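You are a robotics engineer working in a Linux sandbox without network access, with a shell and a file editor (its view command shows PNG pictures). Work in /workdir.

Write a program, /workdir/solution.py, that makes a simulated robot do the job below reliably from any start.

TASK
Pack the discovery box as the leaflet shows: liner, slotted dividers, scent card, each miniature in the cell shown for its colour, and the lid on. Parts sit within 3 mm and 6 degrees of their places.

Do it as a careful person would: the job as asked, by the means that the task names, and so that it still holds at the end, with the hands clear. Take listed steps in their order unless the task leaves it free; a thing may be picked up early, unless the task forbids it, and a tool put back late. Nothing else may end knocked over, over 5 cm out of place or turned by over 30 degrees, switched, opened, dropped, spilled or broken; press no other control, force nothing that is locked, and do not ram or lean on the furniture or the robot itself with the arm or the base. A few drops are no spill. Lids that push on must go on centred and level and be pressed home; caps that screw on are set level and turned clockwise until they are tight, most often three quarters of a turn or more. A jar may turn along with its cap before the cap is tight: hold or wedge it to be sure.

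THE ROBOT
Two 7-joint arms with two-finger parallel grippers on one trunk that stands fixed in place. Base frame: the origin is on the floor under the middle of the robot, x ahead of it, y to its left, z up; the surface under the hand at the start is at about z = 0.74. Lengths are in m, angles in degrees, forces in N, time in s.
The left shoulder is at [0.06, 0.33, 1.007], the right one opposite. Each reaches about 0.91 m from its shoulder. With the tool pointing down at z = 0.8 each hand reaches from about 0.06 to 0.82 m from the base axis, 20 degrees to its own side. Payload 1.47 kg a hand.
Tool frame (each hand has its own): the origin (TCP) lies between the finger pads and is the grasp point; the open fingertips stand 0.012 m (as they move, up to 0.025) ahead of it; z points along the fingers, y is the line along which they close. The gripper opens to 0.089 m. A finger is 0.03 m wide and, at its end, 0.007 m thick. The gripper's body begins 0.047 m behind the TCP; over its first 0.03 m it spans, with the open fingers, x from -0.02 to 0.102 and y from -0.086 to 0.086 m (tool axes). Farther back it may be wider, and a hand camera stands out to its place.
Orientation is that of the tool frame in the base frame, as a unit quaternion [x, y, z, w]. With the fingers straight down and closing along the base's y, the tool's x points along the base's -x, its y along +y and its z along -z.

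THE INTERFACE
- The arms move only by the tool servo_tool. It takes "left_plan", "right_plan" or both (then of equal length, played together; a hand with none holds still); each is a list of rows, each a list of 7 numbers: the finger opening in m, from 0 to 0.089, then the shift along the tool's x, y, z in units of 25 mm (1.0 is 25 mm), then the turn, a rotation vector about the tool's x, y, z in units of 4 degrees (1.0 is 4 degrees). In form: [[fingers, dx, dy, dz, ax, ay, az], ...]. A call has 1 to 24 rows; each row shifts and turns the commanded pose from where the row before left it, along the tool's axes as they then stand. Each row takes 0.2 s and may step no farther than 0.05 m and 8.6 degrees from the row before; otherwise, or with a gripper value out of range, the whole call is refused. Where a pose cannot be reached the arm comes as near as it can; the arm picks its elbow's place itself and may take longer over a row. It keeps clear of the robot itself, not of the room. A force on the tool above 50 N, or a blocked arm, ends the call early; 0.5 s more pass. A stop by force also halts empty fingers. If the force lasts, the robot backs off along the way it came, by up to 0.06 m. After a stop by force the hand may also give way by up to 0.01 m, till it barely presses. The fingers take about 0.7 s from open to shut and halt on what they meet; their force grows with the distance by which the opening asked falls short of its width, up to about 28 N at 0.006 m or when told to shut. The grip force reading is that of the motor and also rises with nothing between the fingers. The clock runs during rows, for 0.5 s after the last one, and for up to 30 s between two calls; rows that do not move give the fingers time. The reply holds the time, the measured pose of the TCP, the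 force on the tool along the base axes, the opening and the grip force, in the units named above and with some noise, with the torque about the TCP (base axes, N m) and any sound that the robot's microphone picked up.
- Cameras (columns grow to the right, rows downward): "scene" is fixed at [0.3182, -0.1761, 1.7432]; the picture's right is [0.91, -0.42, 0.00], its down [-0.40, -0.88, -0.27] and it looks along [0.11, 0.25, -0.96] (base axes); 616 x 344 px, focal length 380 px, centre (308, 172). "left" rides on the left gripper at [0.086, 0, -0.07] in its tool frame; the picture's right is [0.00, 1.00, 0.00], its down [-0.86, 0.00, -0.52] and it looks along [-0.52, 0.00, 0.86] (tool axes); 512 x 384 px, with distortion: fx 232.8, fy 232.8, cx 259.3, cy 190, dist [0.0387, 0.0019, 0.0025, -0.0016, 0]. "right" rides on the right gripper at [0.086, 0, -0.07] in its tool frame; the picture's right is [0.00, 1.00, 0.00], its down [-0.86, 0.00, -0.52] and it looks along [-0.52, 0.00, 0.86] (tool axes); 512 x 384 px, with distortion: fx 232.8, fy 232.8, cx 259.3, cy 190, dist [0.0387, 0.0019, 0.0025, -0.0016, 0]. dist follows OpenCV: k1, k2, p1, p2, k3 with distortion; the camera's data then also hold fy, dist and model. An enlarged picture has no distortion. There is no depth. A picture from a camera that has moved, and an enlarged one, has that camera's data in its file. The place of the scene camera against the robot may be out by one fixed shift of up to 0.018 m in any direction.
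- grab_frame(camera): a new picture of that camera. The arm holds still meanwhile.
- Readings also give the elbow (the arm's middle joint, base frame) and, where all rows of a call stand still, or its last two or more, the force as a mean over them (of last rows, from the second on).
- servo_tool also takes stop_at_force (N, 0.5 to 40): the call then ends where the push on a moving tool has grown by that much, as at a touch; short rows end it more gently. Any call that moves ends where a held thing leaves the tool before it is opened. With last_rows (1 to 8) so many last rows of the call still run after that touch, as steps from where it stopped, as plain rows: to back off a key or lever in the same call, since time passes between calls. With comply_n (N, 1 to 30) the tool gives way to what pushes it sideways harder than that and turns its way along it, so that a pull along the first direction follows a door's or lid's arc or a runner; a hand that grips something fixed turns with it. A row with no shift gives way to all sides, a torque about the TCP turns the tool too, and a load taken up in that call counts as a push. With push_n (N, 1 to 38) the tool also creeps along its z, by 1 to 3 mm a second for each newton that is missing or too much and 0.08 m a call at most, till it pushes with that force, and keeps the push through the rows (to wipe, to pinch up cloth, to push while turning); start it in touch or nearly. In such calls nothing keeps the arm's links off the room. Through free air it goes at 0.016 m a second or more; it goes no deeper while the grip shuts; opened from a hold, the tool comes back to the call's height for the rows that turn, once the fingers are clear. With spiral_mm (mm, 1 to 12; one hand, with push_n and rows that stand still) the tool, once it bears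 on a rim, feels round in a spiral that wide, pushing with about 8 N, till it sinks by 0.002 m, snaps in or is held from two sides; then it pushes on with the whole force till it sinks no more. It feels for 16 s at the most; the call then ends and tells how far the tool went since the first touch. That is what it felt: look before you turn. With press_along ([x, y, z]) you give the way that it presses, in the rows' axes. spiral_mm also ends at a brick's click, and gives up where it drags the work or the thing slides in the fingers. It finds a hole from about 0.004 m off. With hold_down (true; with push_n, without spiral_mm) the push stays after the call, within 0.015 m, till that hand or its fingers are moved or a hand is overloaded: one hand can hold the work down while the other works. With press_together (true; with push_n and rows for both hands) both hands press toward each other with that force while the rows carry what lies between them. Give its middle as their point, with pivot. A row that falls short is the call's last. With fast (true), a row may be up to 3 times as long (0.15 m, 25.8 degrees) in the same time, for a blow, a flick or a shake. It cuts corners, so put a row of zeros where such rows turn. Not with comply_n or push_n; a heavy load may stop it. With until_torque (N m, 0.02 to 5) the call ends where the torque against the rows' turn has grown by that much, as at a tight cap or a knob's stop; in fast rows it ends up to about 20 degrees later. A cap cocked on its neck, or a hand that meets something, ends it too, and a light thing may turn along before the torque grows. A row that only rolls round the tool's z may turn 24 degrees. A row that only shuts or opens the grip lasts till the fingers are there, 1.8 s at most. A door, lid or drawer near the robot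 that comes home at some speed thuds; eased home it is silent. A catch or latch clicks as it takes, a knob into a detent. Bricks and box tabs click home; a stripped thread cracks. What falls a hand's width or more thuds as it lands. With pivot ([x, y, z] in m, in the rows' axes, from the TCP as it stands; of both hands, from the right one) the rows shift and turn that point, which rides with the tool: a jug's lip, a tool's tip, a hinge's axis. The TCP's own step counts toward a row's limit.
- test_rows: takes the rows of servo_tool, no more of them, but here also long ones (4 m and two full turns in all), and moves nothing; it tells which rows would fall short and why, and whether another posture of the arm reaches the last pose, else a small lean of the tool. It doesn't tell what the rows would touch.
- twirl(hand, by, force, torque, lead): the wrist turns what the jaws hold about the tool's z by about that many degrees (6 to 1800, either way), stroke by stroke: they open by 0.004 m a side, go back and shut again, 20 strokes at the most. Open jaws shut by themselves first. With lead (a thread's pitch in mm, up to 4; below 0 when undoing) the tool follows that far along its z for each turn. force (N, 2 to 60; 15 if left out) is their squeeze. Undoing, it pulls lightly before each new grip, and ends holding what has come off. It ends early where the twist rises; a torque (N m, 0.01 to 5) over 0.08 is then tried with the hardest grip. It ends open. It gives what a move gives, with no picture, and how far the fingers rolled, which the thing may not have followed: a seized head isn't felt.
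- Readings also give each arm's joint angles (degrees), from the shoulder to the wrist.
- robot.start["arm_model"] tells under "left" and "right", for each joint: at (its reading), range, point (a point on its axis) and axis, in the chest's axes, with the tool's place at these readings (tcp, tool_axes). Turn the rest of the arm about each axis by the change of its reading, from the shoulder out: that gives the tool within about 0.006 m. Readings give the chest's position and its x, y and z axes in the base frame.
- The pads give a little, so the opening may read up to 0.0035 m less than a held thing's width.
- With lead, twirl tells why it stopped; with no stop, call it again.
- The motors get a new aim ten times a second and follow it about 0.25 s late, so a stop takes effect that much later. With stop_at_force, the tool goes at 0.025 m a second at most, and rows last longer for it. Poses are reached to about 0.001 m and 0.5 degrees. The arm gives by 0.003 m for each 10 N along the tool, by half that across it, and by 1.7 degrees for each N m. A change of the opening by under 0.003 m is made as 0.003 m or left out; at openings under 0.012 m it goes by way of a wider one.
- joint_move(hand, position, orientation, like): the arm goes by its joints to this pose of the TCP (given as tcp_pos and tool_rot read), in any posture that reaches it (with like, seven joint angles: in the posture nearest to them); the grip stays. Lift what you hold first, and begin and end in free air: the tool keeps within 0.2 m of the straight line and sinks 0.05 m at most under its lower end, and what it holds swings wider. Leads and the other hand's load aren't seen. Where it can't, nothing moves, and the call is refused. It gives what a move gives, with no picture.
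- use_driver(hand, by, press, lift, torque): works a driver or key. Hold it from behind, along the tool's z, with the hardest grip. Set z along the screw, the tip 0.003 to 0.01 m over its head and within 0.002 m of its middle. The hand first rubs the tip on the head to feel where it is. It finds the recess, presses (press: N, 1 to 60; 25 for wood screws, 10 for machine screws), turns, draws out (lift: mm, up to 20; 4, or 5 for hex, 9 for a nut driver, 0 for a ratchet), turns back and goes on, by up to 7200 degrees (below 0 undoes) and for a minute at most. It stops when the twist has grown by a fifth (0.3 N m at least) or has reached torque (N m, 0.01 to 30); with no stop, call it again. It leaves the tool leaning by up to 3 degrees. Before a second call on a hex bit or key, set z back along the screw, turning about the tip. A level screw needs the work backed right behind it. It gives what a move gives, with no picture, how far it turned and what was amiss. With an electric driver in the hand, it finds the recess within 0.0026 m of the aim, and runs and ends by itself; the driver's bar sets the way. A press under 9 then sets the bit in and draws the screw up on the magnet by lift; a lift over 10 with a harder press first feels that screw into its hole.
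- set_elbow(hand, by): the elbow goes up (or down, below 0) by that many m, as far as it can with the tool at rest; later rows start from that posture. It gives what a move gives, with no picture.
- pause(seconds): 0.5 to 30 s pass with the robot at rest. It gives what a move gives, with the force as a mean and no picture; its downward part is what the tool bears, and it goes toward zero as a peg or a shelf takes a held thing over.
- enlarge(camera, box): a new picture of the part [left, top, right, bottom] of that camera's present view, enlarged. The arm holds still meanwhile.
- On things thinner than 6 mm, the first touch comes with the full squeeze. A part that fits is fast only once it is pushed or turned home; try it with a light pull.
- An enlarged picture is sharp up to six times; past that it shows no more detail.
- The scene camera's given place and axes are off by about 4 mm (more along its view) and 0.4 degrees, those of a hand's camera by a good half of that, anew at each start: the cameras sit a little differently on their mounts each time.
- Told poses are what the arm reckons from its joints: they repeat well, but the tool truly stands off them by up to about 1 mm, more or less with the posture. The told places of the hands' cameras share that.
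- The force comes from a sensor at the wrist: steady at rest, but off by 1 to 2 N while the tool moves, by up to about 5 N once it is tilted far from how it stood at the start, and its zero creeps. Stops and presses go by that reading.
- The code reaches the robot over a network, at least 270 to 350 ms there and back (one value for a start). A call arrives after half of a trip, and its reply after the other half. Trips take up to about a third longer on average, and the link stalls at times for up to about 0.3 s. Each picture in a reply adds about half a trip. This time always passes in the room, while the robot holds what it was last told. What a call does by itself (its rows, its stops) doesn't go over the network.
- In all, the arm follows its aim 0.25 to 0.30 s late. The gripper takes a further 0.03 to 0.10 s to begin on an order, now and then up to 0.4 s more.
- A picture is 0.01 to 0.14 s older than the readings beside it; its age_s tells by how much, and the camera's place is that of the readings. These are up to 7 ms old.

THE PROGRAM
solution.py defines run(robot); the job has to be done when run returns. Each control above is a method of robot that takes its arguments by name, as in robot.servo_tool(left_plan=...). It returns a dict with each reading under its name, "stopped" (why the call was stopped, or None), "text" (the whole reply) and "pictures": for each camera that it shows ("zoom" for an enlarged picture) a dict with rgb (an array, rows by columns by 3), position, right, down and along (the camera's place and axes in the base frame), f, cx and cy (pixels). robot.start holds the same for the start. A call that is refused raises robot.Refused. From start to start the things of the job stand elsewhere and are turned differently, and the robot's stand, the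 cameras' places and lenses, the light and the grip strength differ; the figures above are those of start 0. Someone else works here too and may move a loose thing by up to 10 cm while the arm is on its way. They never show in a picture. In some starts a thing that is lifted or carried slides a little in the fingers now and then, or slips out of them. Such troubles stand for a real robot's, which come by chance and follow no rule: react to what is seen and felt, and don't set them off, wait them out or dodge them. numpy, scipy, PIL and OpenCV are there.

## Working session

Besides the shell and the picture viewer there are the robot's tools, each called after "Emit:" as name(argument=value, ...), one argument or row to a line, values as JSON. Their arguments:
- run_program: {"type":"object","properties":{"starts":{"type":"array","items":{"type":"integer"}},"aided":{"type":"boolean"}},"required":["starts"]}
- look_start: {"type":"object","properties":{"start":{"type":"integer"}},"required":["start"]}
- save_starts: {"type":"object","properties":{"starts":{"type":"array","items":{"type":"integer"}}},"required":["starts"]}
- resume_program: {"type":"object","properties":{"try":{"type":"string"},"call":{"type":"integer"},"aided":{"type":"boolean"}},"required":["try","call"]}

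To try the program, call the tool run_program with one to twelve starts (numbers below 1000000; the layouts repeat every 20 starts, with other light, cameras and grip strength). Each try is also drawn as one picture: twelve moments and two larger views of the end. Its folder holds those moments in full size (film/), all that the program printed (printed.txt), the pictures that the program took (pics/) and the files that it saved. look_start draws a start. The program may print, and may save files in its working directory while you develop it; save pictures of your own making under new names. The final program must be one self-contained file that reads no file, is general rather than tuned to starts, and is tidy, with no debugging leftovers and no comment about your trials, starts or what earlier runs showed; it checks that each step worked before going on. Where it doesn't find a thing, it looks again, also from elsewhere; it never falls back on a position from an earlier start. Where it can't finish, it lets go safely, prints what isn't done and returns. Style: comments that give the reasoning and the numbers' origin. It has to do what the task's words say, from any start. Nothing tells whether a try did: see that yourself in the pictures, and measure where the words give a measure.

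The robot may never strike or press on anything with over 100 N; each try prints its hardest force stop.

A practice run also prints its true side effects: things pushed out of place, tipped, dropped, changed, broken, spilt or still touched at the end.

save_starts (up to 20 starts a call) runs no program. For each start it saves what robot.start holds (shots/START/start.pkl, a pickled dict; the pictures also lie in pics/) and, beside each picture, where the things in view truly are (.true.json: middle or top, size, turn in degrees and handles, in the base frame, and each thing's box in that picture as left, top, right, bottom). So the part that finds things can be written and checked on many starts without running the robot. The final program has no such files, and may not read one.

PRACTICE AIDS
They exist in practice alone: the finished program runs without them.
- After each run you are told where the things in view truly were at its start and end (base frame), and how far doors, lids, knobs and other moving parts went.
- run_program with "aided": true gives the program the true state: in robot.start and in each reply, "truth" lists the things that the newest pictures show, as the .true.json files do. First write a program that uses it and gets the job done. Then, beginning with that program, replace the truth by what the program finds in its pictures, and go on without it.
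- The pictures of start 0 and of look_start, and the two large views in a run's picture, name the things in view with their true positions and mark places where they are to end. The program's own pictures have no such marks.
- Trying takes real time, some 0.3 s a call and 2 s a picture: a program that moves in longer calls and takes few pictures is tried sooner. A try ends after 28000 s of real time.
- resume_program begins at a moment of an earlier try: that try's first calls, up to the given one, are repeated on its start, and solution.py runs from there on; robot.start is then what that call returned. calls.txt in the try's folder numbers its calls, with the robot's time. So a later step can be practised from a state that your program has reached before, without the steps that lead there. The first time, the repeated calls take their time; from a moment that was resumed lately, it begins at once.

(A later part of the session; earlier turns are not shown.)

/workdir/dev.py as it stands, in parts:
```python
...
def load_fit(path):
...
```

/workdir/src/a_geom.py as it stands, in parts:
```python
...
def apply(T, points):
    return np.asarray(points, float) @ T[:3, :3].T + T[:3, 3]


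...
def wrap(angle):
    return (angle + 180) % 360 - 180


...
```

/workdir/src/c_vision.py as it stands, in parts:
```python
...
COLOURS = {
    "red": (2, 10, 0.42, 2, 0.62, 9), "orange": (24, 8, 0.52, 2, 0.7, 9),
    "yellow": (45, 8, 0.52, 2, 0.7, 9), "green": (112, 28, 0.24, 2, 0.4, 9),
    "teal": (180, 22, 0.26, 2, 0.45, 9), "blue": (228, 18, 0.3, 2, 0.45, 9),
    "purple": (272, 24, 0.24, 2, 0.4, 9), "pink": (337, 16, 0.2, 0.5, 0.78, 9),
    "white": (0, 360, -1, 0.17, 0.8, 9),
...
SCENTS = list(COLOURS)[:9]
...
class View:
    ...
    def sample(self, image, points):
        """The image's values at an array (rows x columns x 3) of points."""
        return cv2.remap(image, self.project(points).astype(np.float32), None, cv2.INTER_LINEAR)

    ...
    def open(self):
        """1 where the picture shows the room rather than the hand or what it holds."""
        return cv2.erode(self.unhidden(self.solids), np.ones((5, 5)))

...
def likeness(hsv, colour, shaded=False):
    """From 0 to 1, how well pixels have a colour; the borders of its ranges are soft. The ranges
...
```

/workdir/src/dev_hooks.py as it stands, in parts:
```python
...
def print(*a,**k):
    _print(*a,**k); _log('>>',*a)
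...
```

View /workdir/v/a.png

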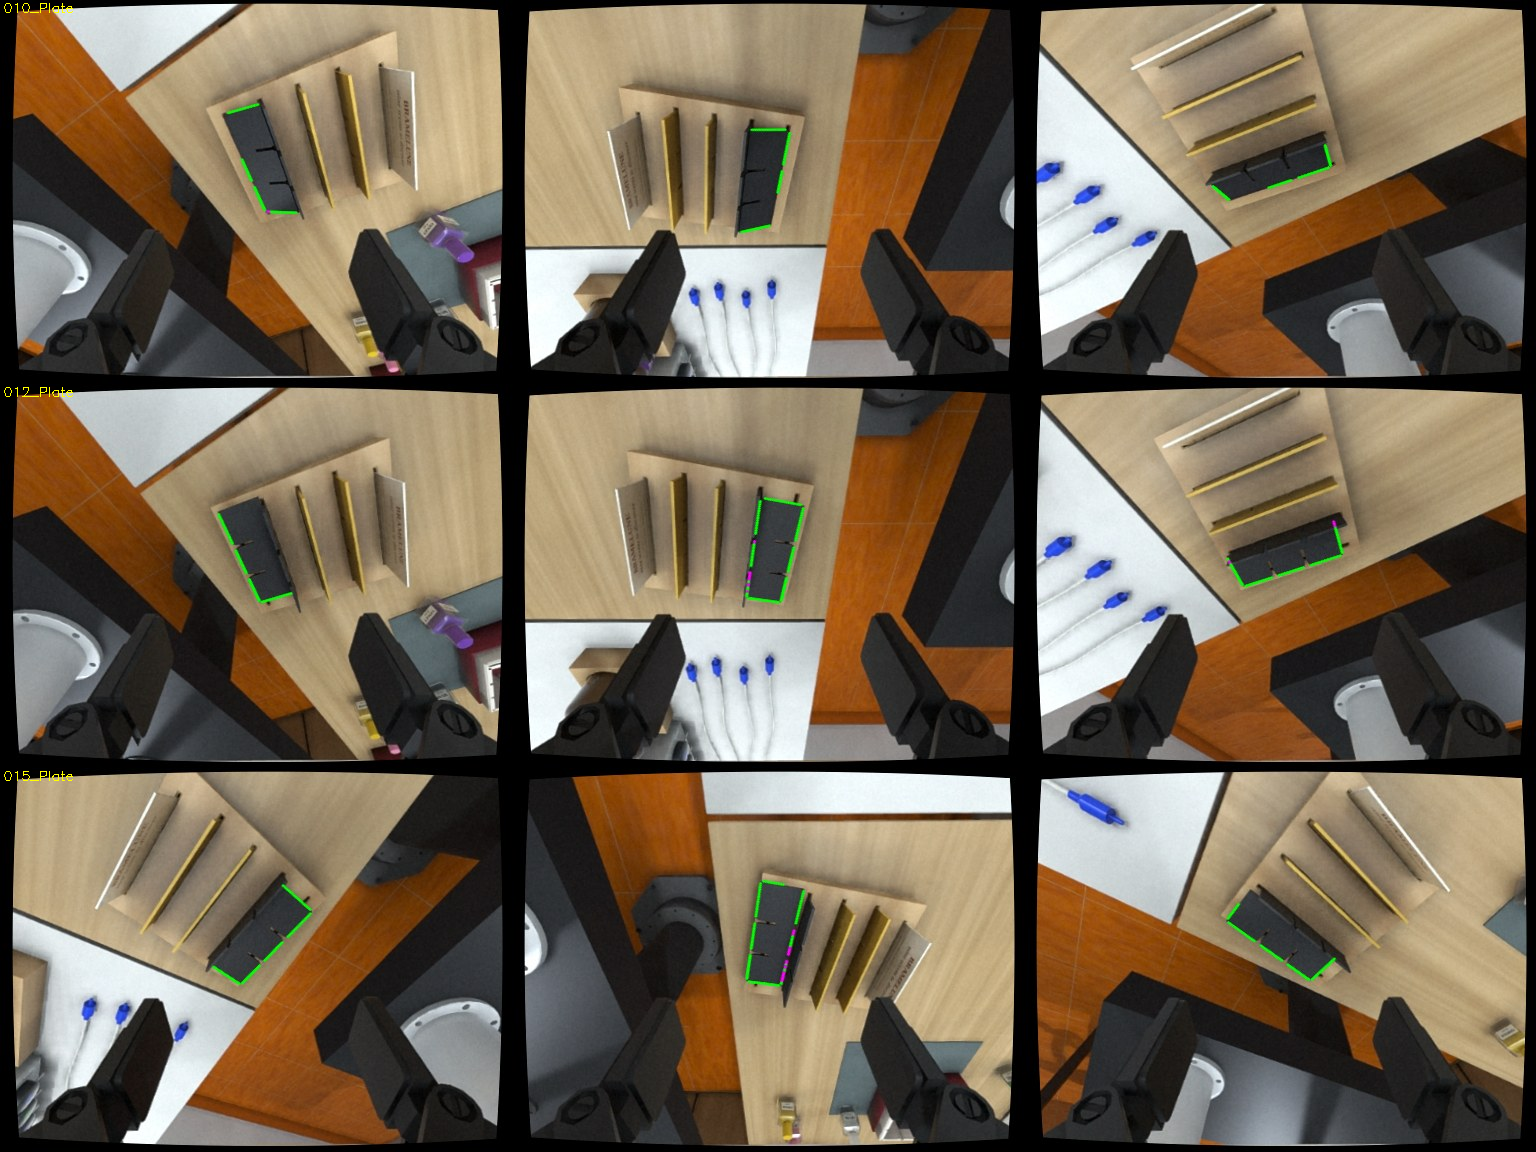

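View /workdir/v/b.png

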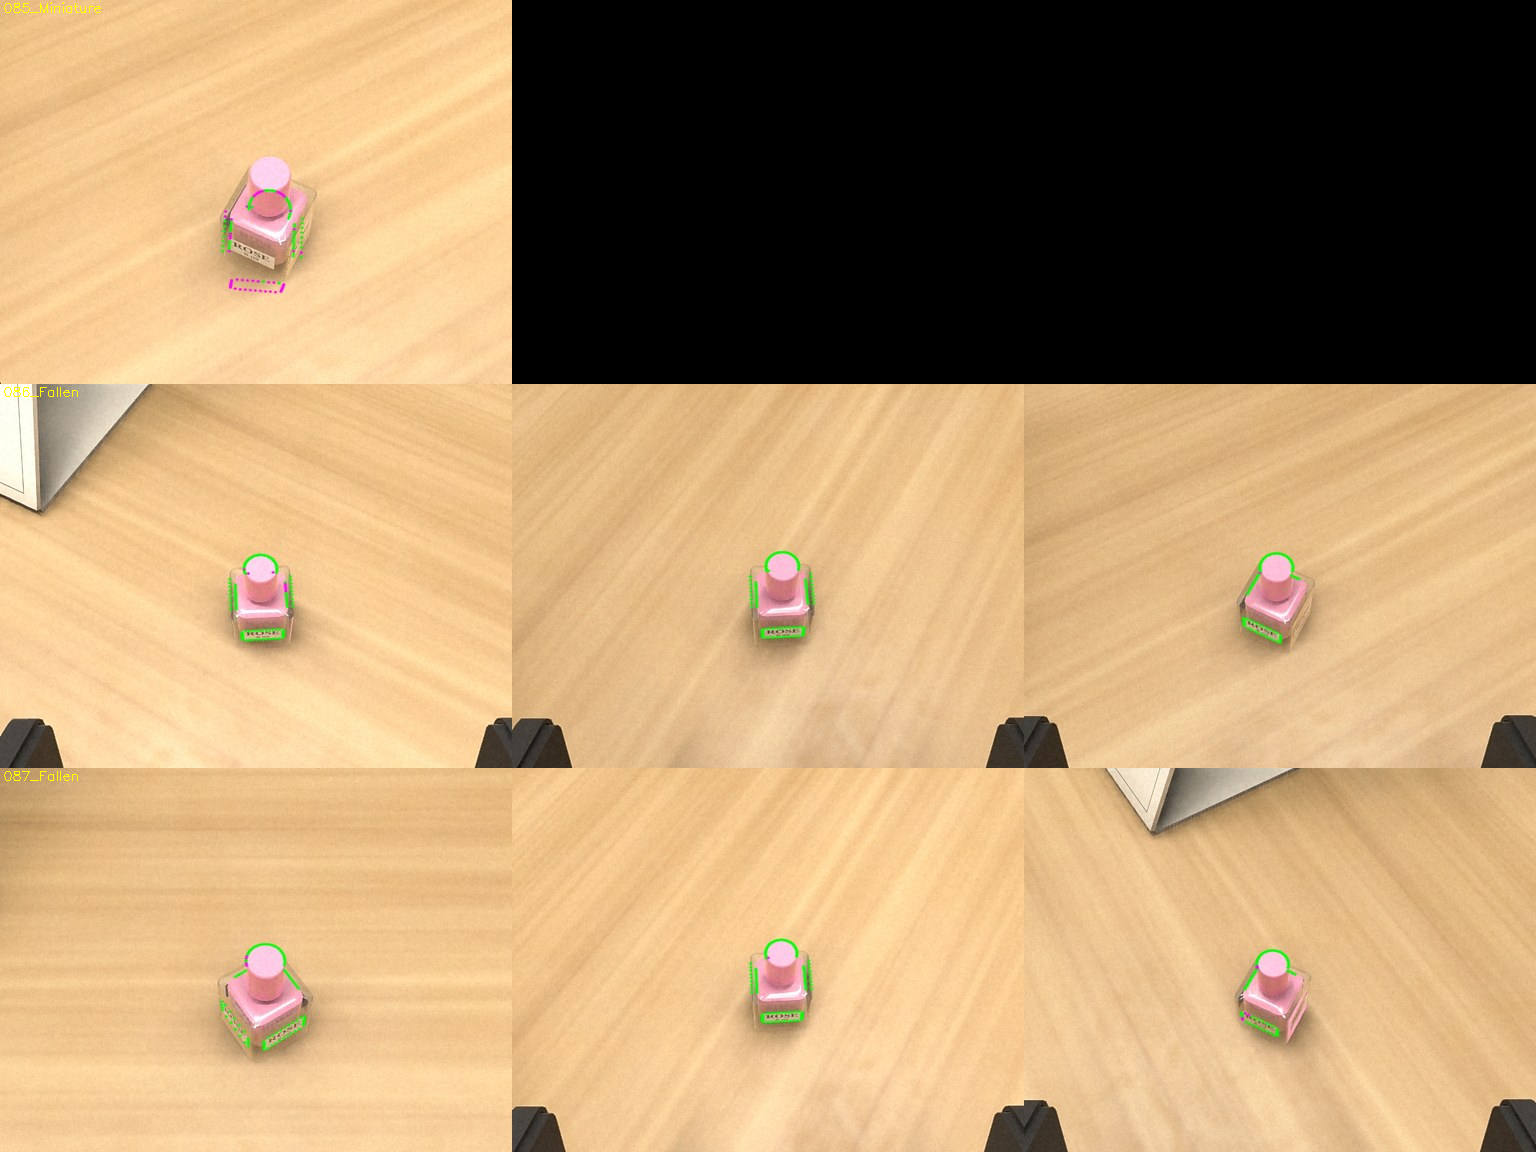

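```bash
cd /workdir && cat > tm.py <<'E'
# HSV of the caps and cores of all miniatures that were fitted well on the table
from tj import *
import collections
rows=[]
for f in sorted(glob.glob('runs/04[5-9]*/log.txt'))+sorted(glob.glob('runs/031*/log.txt')):
    ctx=''
    for l in open(f):
        if not l.startswith(' ') and not l.startswith('>>'): ctx=l.split()[0]
        m=re.match(r'\s+(fit|fallen)(\d+) Miniature m=([\d.]+)',l)
        if m and ctx in('locate_miniature','examine') and float(m[3])>0.85:
            d=load_fit(f[:-7]+f'fits/{m[2]}_{"Miniature" if m[1]=="fit" else "Fallen"}.pkl')
            for v in d['views']:
                pts=apply(d['result'],[list(itertools.product((-3,3),(-3,3),(48,54)))])
                rows.append((d['shape'].colour,f[5:8]+'_'+f[14:-8]+'/'+m[2],v.sample(v.hsv,pts)[0],v.sample(v.smooth,pts)[0],np.array(v.wood),float(v.sample(likeness(v.hsv,d['shape'].colour,True),pts).mean())))
pickle.dump(rows,open('caps.pkl','wb'))
for c in SCENTS:
    R=[r for r in rows if r[0]==c]; H=np.array([np.median(r[2],0) for r in R]); H[:,0]=wrap(H[:,0]-COLOURS[c][0])+COLOURS[c][0]
    print(c,len(R),'hue',np.percentile(H[:,0],(0,5,50,95,100)).round(),'sat',np.percentile(H[:,1],(0,5,50,95,100)).round(2),'val',np.percentile(H[:,2],(0,5,50,95,100)).round(2),COLOURS[c])
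    for r in sorted(R,key=lambda r:r[5])[:4]:
        if r[5]<0.8: print('     ',r[1],f'{r[5]:.2f}',np.median(r[2],0).round(2),np.median(r[3],0).round(),r[4].round())
E
time python tm.py; ls *.py | tr '\n' ' '; head -40 exp.py; head -30 exp1.py
```

```text
red 53 hue [-144.    1.    2.    3.    4.] sat [0.22 0.62 0.69 0.72 0.74] val [0.57 0.63 0.79 1.11 1.24] (2, 10, 0.42, 2, 0.62, 9)
      046_905/044 0.18 [2.2922e+02 2.2000e-01 9.9000e-01] [187. 153. 143.] [188. 167. 117.]
orange 41 hue [23. 24. 25. 28. 31.] sat [0.55 0.59 0.77 0.8  0.82] val [0.68 0.74 0.93 1.36 1.48] (24, 8, 0.52, 2, 0.7, 9)
      048_1000/043 0.71 [25.83  0.55  1.29] [254. 167. 101.] [197. 160. 112.]
      031_710/040 0.75 [31.21  0.71  1.36] [254. 158.  65.] [187. 150. 105.]
yellow 41 hue [45. 46. 47. 49. 51.] sat [0.57 0.64 0.77 0.81 0.84] val [0.7  0.74 0.98 1.29 1.5 ] (45, 8, 0.52, 2, 0.7, 9)
green 48 hue [115. 116. 120. 123. 126.] sat [0.16 0.44 0.5  0.53 0.53] val [0.42 0.46 0.63 0.98 1.06] (112, 28, 0.24, 2, 0.4, 9)
      048_1003/082 0.25 [123.42   0.16   1.  ] [167. 205. 178.] [199. 174. 134.]
      031_701/051 0.75 [118.47   0.46   0.95] [ 83. 149.  79.] [154. 133. 100.]
teal 41 hue [178. 179. 182. 184. 185.] sat [0.45 0.49 0.63 0.7  0.72] val [0.47 0.5  0.59 0.77 1.02] (180, 22, 0.26, 2, 0.45, 9)
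      031_704/061 0.75 [179.15   0.62   0.54] [ 48. 115. 102.] [228. 181. 122.]
      045_917/055 0.76 [184.4    0.63   0.57] [33. 83. 78.] [161. 131.  90.]
blue 41 hue [222. 223. 225. 227. 227.] sat [0.46 0.6  0.64 0.71 0.71] val [0.48 0.53 0.74 1.26 1.28] (228, 18, 0.3, 2, 0.45, 9)
purple 42 hue [265. 267. 269. 272. 275.] sat [0.46 0.51 0.56 0.6  0.61] val [0.44 0.49 0.68 0.97 1.23] (272, 24, 0.24, 2, 0.4, 9)
      045_815/063 0.75 [270.82   0.52   0.51] [71. 44. 87.] [188. 155. 110.]
      045_900/070 0.75 [267.29   0.55   0.48] [64. 42. 90.] [190. 165. 119.]
      045_902/066 0.75 [270.8    0.51   0.49] [68. 44. 87.] [183. 154. 112.]
      048_1000/075 0.75 [269.24   0.52   0.59] [ 82.  53. 104.] [185. 157. 112.]
pink 53 hue [295. 313. 337. 340. 341.] sat [0.13 0.17 0.4  0.42 0.42] val [0.67 0.77 0.96 1.22 1.32] (337, 16, 0.2, 0.5, 0.78, 9)
      048_1016/086 0.03 [2.9461e+02 1.5000e-01 1.1700e+00] [253. 210. 238.] [219. 179. 130.]
      048_1016/087 0.05 [3.1597e+02 1.9000e-01 1.1200e+00] [254. 200. 225.] [226. 186. 135.]
      048_1016/087 0.06 [3.1066e+02 1.8000e-01 1.1200e+00] [252. 201. 228.] [226. 186. 135.]
      048_1014/070 0.12 [3.1448e+02 2.3000e-01 1.3200e+00] [253. 189. 210.] [192. 159. 108.]
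white 47 hue [-157. -140.   42.   67.   70.] sat [0.01 0.01 0.03 0.08 0.1 ] val [0.68 0.78 1.05 1.53 1.65] (0, 360, -1, 0.17, 0.8, 9)
      045_902/075 0.75 [42.63  0.05  0.85] [156. 151. 139.] [183. 154. 112.]
      048_1002/082 0.75 [5.467e+01 2.000e-02 7.900e-01] [141. 139. 126.] [179. 152. 107.]
      046_908/099 0.75 [50.38  0.06  0.78] [154. 153. 150.] [197. 170. 132.]
      045_815/071 0.75 [4.534e+01 4.000e-02 1.050e+00] [198. 190. 173.] [188. 155. 110.]
dev.py drop.py drop2.py drop3.py drop4.py e1.py e2.py e3.py e4.py e5.py e6.py ed.py exp.py exp0.py exp1.py exp2.py exp3.py exp4.py exp5.py lg.py lib0.py linertest.py linertest2.py linertest3.py m1.py m2.py m3.py meas.py mont.py mt.py rec.py shim.py slide.py solution.py t1.py t10.py t11.py t12.py t13.py t14.py t15.py t16.py t17.py t18.py t19.py t2.py t20.py t21.py t22.py t23.py t24.py t25.py t26.py t27.py t28.py t29.py t3.py t30.py t31.py t32.py t33.py t4.py t5.py t6.py t7.py t8.py t9.py tb.py tc.py td.py te.py tf.py tg.py th.py ti.py tj.py tk.py tl.py tm.py tools.py 
# ======================= experiment scaffolding
def _resumed(robot):
    import base64,zlib
    old=pickle.loads(zlib.decompress(base64.b64decode(_START)))
    for s in ('left','right'): old['pictures'][s]['rgb']=np.full((384,512,3),(180,153,115),np.uint8)
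    now=robot.start
    spy=_Spy(robot); spy.start=old
    P=Packer(spy)
    for a in P.arms: a.reading=now; a.aim=a.pose
    return P,spy
def _where(arm,name='scent card'):
    r=arm.robot.grab_frame(camera='scene')
    print('TRUE',[(t['centre'],t['yaw'],t['tilt']) for t in r['truth'] if t['name']==name])
_START='eJzVV31UFNcVB2QRqTGKHI9fUbQmJQaW2Q+WXWLy1hDzPCLEgESLrsuwzH7YZXfdnY2AYkgNKjkTk+poNDWWBo2xSehJrB6x6qwaQ4IfQbQ1npaIklApVrFJ7NFG7Zt5M7uzy+efzfwBb9/9vXfv+937m3enOnbLLxOjhKeKTWGG+2i3x0OVsnlMLE2V0+ziUzFRUbSjjMpKJpREgpOy0mba4jF73L6s5CWEUpOpT0UWFUFoU5NVSkKv0phElNvtNHvdtAAjCJVg5rH4D6EScRa3iyYttNnq9looDA6hgnt5V/j7M1odLhvlNdtIjxCjXq/H8zYv6fNI26IQ8exyt8NFJ5Mum5PiT6DVKDNSk9NUOqUB/dPxP1SqDKWWn+On9Cqlhh9r1coM0R/lLHGvxLFoDHwgmgwDfzgNoTaYErwOmz2cIm1GBjp8GqFUCwPEgkobAoaxJOcoTSQJ4wZhSdqsb5qwtQ+esCGCKEKcjmBKn6nUoag0mQJhOkKJEq9Sq4VQNWrepicwb1pVyKmMLIMB06DVGwS+eDpMCRY75aOTEVcO2uF2icVCqMTzi2VDZEpAslwIZokqSBGhxqdMFZeqQySKcyIVfFQmFtU1qmYWRokPM1Je06yJTYHgK9VjXeUX7kPQuK9l9av72yC4lRudtaleQTEPhdU2hi8oyW29tfdHCHrwlsG9gyaKSexd68LiILTXgGJ+Jqv9QcEPR2iBheDAn7c1Xf31bGZ0pByQrXE7/7zNjOklCsGTcU4AOwgQnVb+gYGJokvj0kvCUsjdt2KTcWGBhn9ggGwRo5EpBXNU/5+zl8atfwKCv9752/SWb4sh+P6rjz74XeFvEaVhksHwtuQlgYm6Dsi1FGz8Lnf5OMTtU8M/zzGdpphR4cIJJ6Z3CrhgCsb2oaRBaR0pV9ag6NGRSpNlYUwvscmKMLG35HAeCiX6n5ESkiexvqxanDHOP42eMygPE3BmAmSdVEIyFWJmG5ftnBT/dgzkLhfVrN/ctg0lIqnj8PmidYjZcC1i/ETd1e7J2WmQkwagZ/KH8UggKMkhSfJYAS7xz80U4UFyBPPM4CaR3PVNrYSjKCbe47DQfi/yxV9UCp+FclHCMD4YMDPO5S/zVChRjr2UsszvpB2k10tWsMxIs5dCiffRXr+FZjezjEJAssxwVymGbGZzomrY7OgSdj2bz6bkROcMq2HtBKMopSs8FL8kxqpnazdg6zAmehabl5c37wF6hD85UTRbUps9/v2MM0/mnfsN13501A7Nuz1cetuMuFe2RBtZZGYUQjpYe7pdzXuza+W+ZqHVq5Ia4JXK60Bx8g3VyrQ2TiJCWB1b6l7pGmDxdGd55e7Ui9yiJR9z13d2cgVbp230r+jgsGvS6XbZBlh9YzXIWHboHFgsnOAKKH7p+Snjlnfh1dFWFhqravE7I8ZSjn75jLh0YywV6BeFixG5sVFmHyr7XZVXYEPSKr905vBM9R/GO9WPHV+35yL4I0ttsJhauKaczNrZxbfA0PhLy57cfVVXBDBrPYBUFxIz92q4IfG35hG97VlHt7iogFvw+luuxLXtYGj8Segf995qzS1ZwIm7Ca7tL0Jj2QQ5ex6toFmRPVtA5NLK/5KQsaUOX1+HVWCPKZ/9ff+rq1vqgVAr08wAF08pEEkILx5FmbuUcrJMnJcsdZBoEMzUllfiZrSlT/IzsfxLe8iJmvq988WqhlaQ3Oo2Dz/bCJrVn36sdP17iIlib8eZt82nIhKVPbRE4Zrolg7O6QTJDTVREnrTqZfnclUmscJ+AomqwzeZ38+MIL1lZoxD6bLX8DmLIen+ru4J3TVTDr5wvc+ru/D4G0tTbqMr48uGpMorcymUOnT/UNILPUC1492M4kB4UQdM4vvZaKqWzfaNjZew1rpBsYsCEtY4EBZF6eGvyuC103DwBf6MEPxlCj+aGnHtDGzmTFXc3JdPbUKN39etG856noTgXI/b8axNj1fXH5jz++bAWtS78K3IlOchaEXt4b3vDmDzBalFOX4hddbO6wE0U1v3i/yF5JDMoV4z0P2vu9locFq4XivQIWPJckfwag3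eicEB1yM/Y2fc6wcPNY2B4B+6yoff3Ho4goLm+yfLlt79CHJf7Gj33743HXI3hEbAj80dxbNrM3OaIOha4d84bWsB5OpOPY5ahRGYoa6kRMXh6HqEy/lsz813PoHgxNTXRsR8HS2uXrtq3s8Nx9DqpXc/vHTt6WC3gFfnSvzOi7j+0RnjfE5HKW4gavFDMcNQLyh24urmRXvWHUfsHFqWAVbfgOATfA6KGSF0gPLmQ+IDgnw+WFd60DOOUpoNNSnzZFECKUppNsQv5bcX8Trbh1uyaz8gzTyOWrIjnvqLCU+hlqxYrM9QSwYFNSF9jceVF2zJ7Pv/v5VlPxqpKW5gTfVj/sN/17z54K0ZkGt/puiGZeprEJzh3zQ/nMDmxl81MmtSkPnyoqc/0FWOhuDLY0d2j9nRjs2XxHLkzpNjjXm79kLQkrfr/WMLm4dkbnv0uYT35hPo60EIMR+CT9P5Cs1Cx2vqV05ALifu5h0vnKO/CcHu8TO3E0dHRbwytotfhlyH75/7bHV3UOlTT5w/QY7F5jbxeKDz8z8ZFo8ugaD93rQHyrldOMBra795tKFTjYSDP4IgdxKJLv/ILLz6G2GsQ7jLu8C3XzwCQZZcToXzt5njbrOQM4ofnqFCtbfIdGRvxWzwjq/tkX1LVae1PzRpxUuU/UIv5QS7fNEJFfYREFKO6HrQgPx+v/J/XT+LZQ=='
def _card(a):
    r=a.robot.grab_frame(camera='scene')
    t=[t for t in r['truth'] if t['name']=='scent card']
    if not t: print('   card not seen'); return None
    t=t[0]
    print('   card',t['centre'],t['yaw'],t['tilt'],'c',_CALL[0])
    return upright(*(1000*np.array(t['centre'])),t['yaw'])
T0=np.array([[-0.9517, -0.00412, -0.30701, 324.07297], [-0.30702, 0.00213, 0.9517, 101.83404], [-0.00327, 0.99999, -0.0033, 742.06184], [0.0, 0.0, 0.0, 1.0]])


def sp(T, grip, d):
    tool = T @ grip
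    near, axis = apply(tool, (0, 0, finger_tip(1) - 12)), unit(np.cross(Z, tool[:3, 2]))
    across = 2 * (apply(T, CARD.extent.mean(0)) - near) @ tool[:3, 2] * tool[:3, 2]
    rise = np.degrees(np.arcsin(tool[2, 2])) + 48
    under = pose(near, rise * axis) @ pose(-near) @ tool @ pose((0,0,d-12))
    poses = [pose((1-t)*(SCOOP_GAP / 2 - 4) * np.cross(under[:3, 2], axis) + across - apply(pose(turn=t*rise * axis), across)) @ under for t in np.linspace(0,1,8)]
    return [poses[0] @ pose((0, 0, -25)), *poses]
def run(robot):
    P,spy=_resumed(robot); a=P.right; l=P.left; a.opening=SCOOP_GAP
    a.aim=scoop_poses(T0,SCOOP_GRIPS[4])[1]; ps=sp(T0,SCOOP_GRIPS[4],15)
    def snap():
        a.robot.enlarge(camera='right',box=[170,190,350,325]); _card(a); print(a.gap,a.force)
    a.move(ps[1])
    print(a.play(ps[2:],0)); snap()
T0=np.array([[-0.9517, -0.00412, -0.30701, 324.07297], [-0.30702, 0.00213, 0.9517, 101.83404], [-0.00327, 0.99999, -0.0033, 742.06184], [0.0, 0.0, 0.0, 1.0]])


def sp(T, grip, d):
    tool = T @ grip
    near, axis = apply(tool, (0, 0, finger_tip(1) - 12)), unit(np.cross(Z, tool[:3, 2]))
    across = 2 * (apply(T, CARD.extent.mean(0)) - near) @ tool[:3, 2] * tool[:3, 2]
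    rise = np.degrees(np.arcsin(tool[2, 2])) + 48
    under = pose(near, rise * axis) @ pose(-near) @ tool @ pose((0,0,d-12))
    poses = [pose((1-t)*(SCOOP_GAP / 2 - 4) * np.cross(under[:3, 2], axis) + across - apply(pose(turn=t*rise * axis), across)) @ under for t in np.linspace(0,1,8)]
    return [poses[0] @ pose((0, 0, -25)), *poses]
def run(robot):
    P,spy=_resumed(robot); a=P.right; l=P.left; a.opening=SCOOP_GAP
    a.aim=scoop_poses(T0,SCOOP_GRIPS[4])[1]; ps=sp(T0,SCOOP_GRIPS[4],15)
    def snap():
        a.robot.enlarge(camera='right',box=[170,190,350,325]); _card(a); print(a.gap,a.force)
    a.move(ps[1])
    print(a.play(ps[2:],0)); snap()
    a.move(raised(a.aim,20)); snap()
    print(apply(a.pose@inverse(SCOOP_GRIPS[4]),(0,0,29)))
real	0m7.984s
user	0m7.550s
sys	0m0.487s
```

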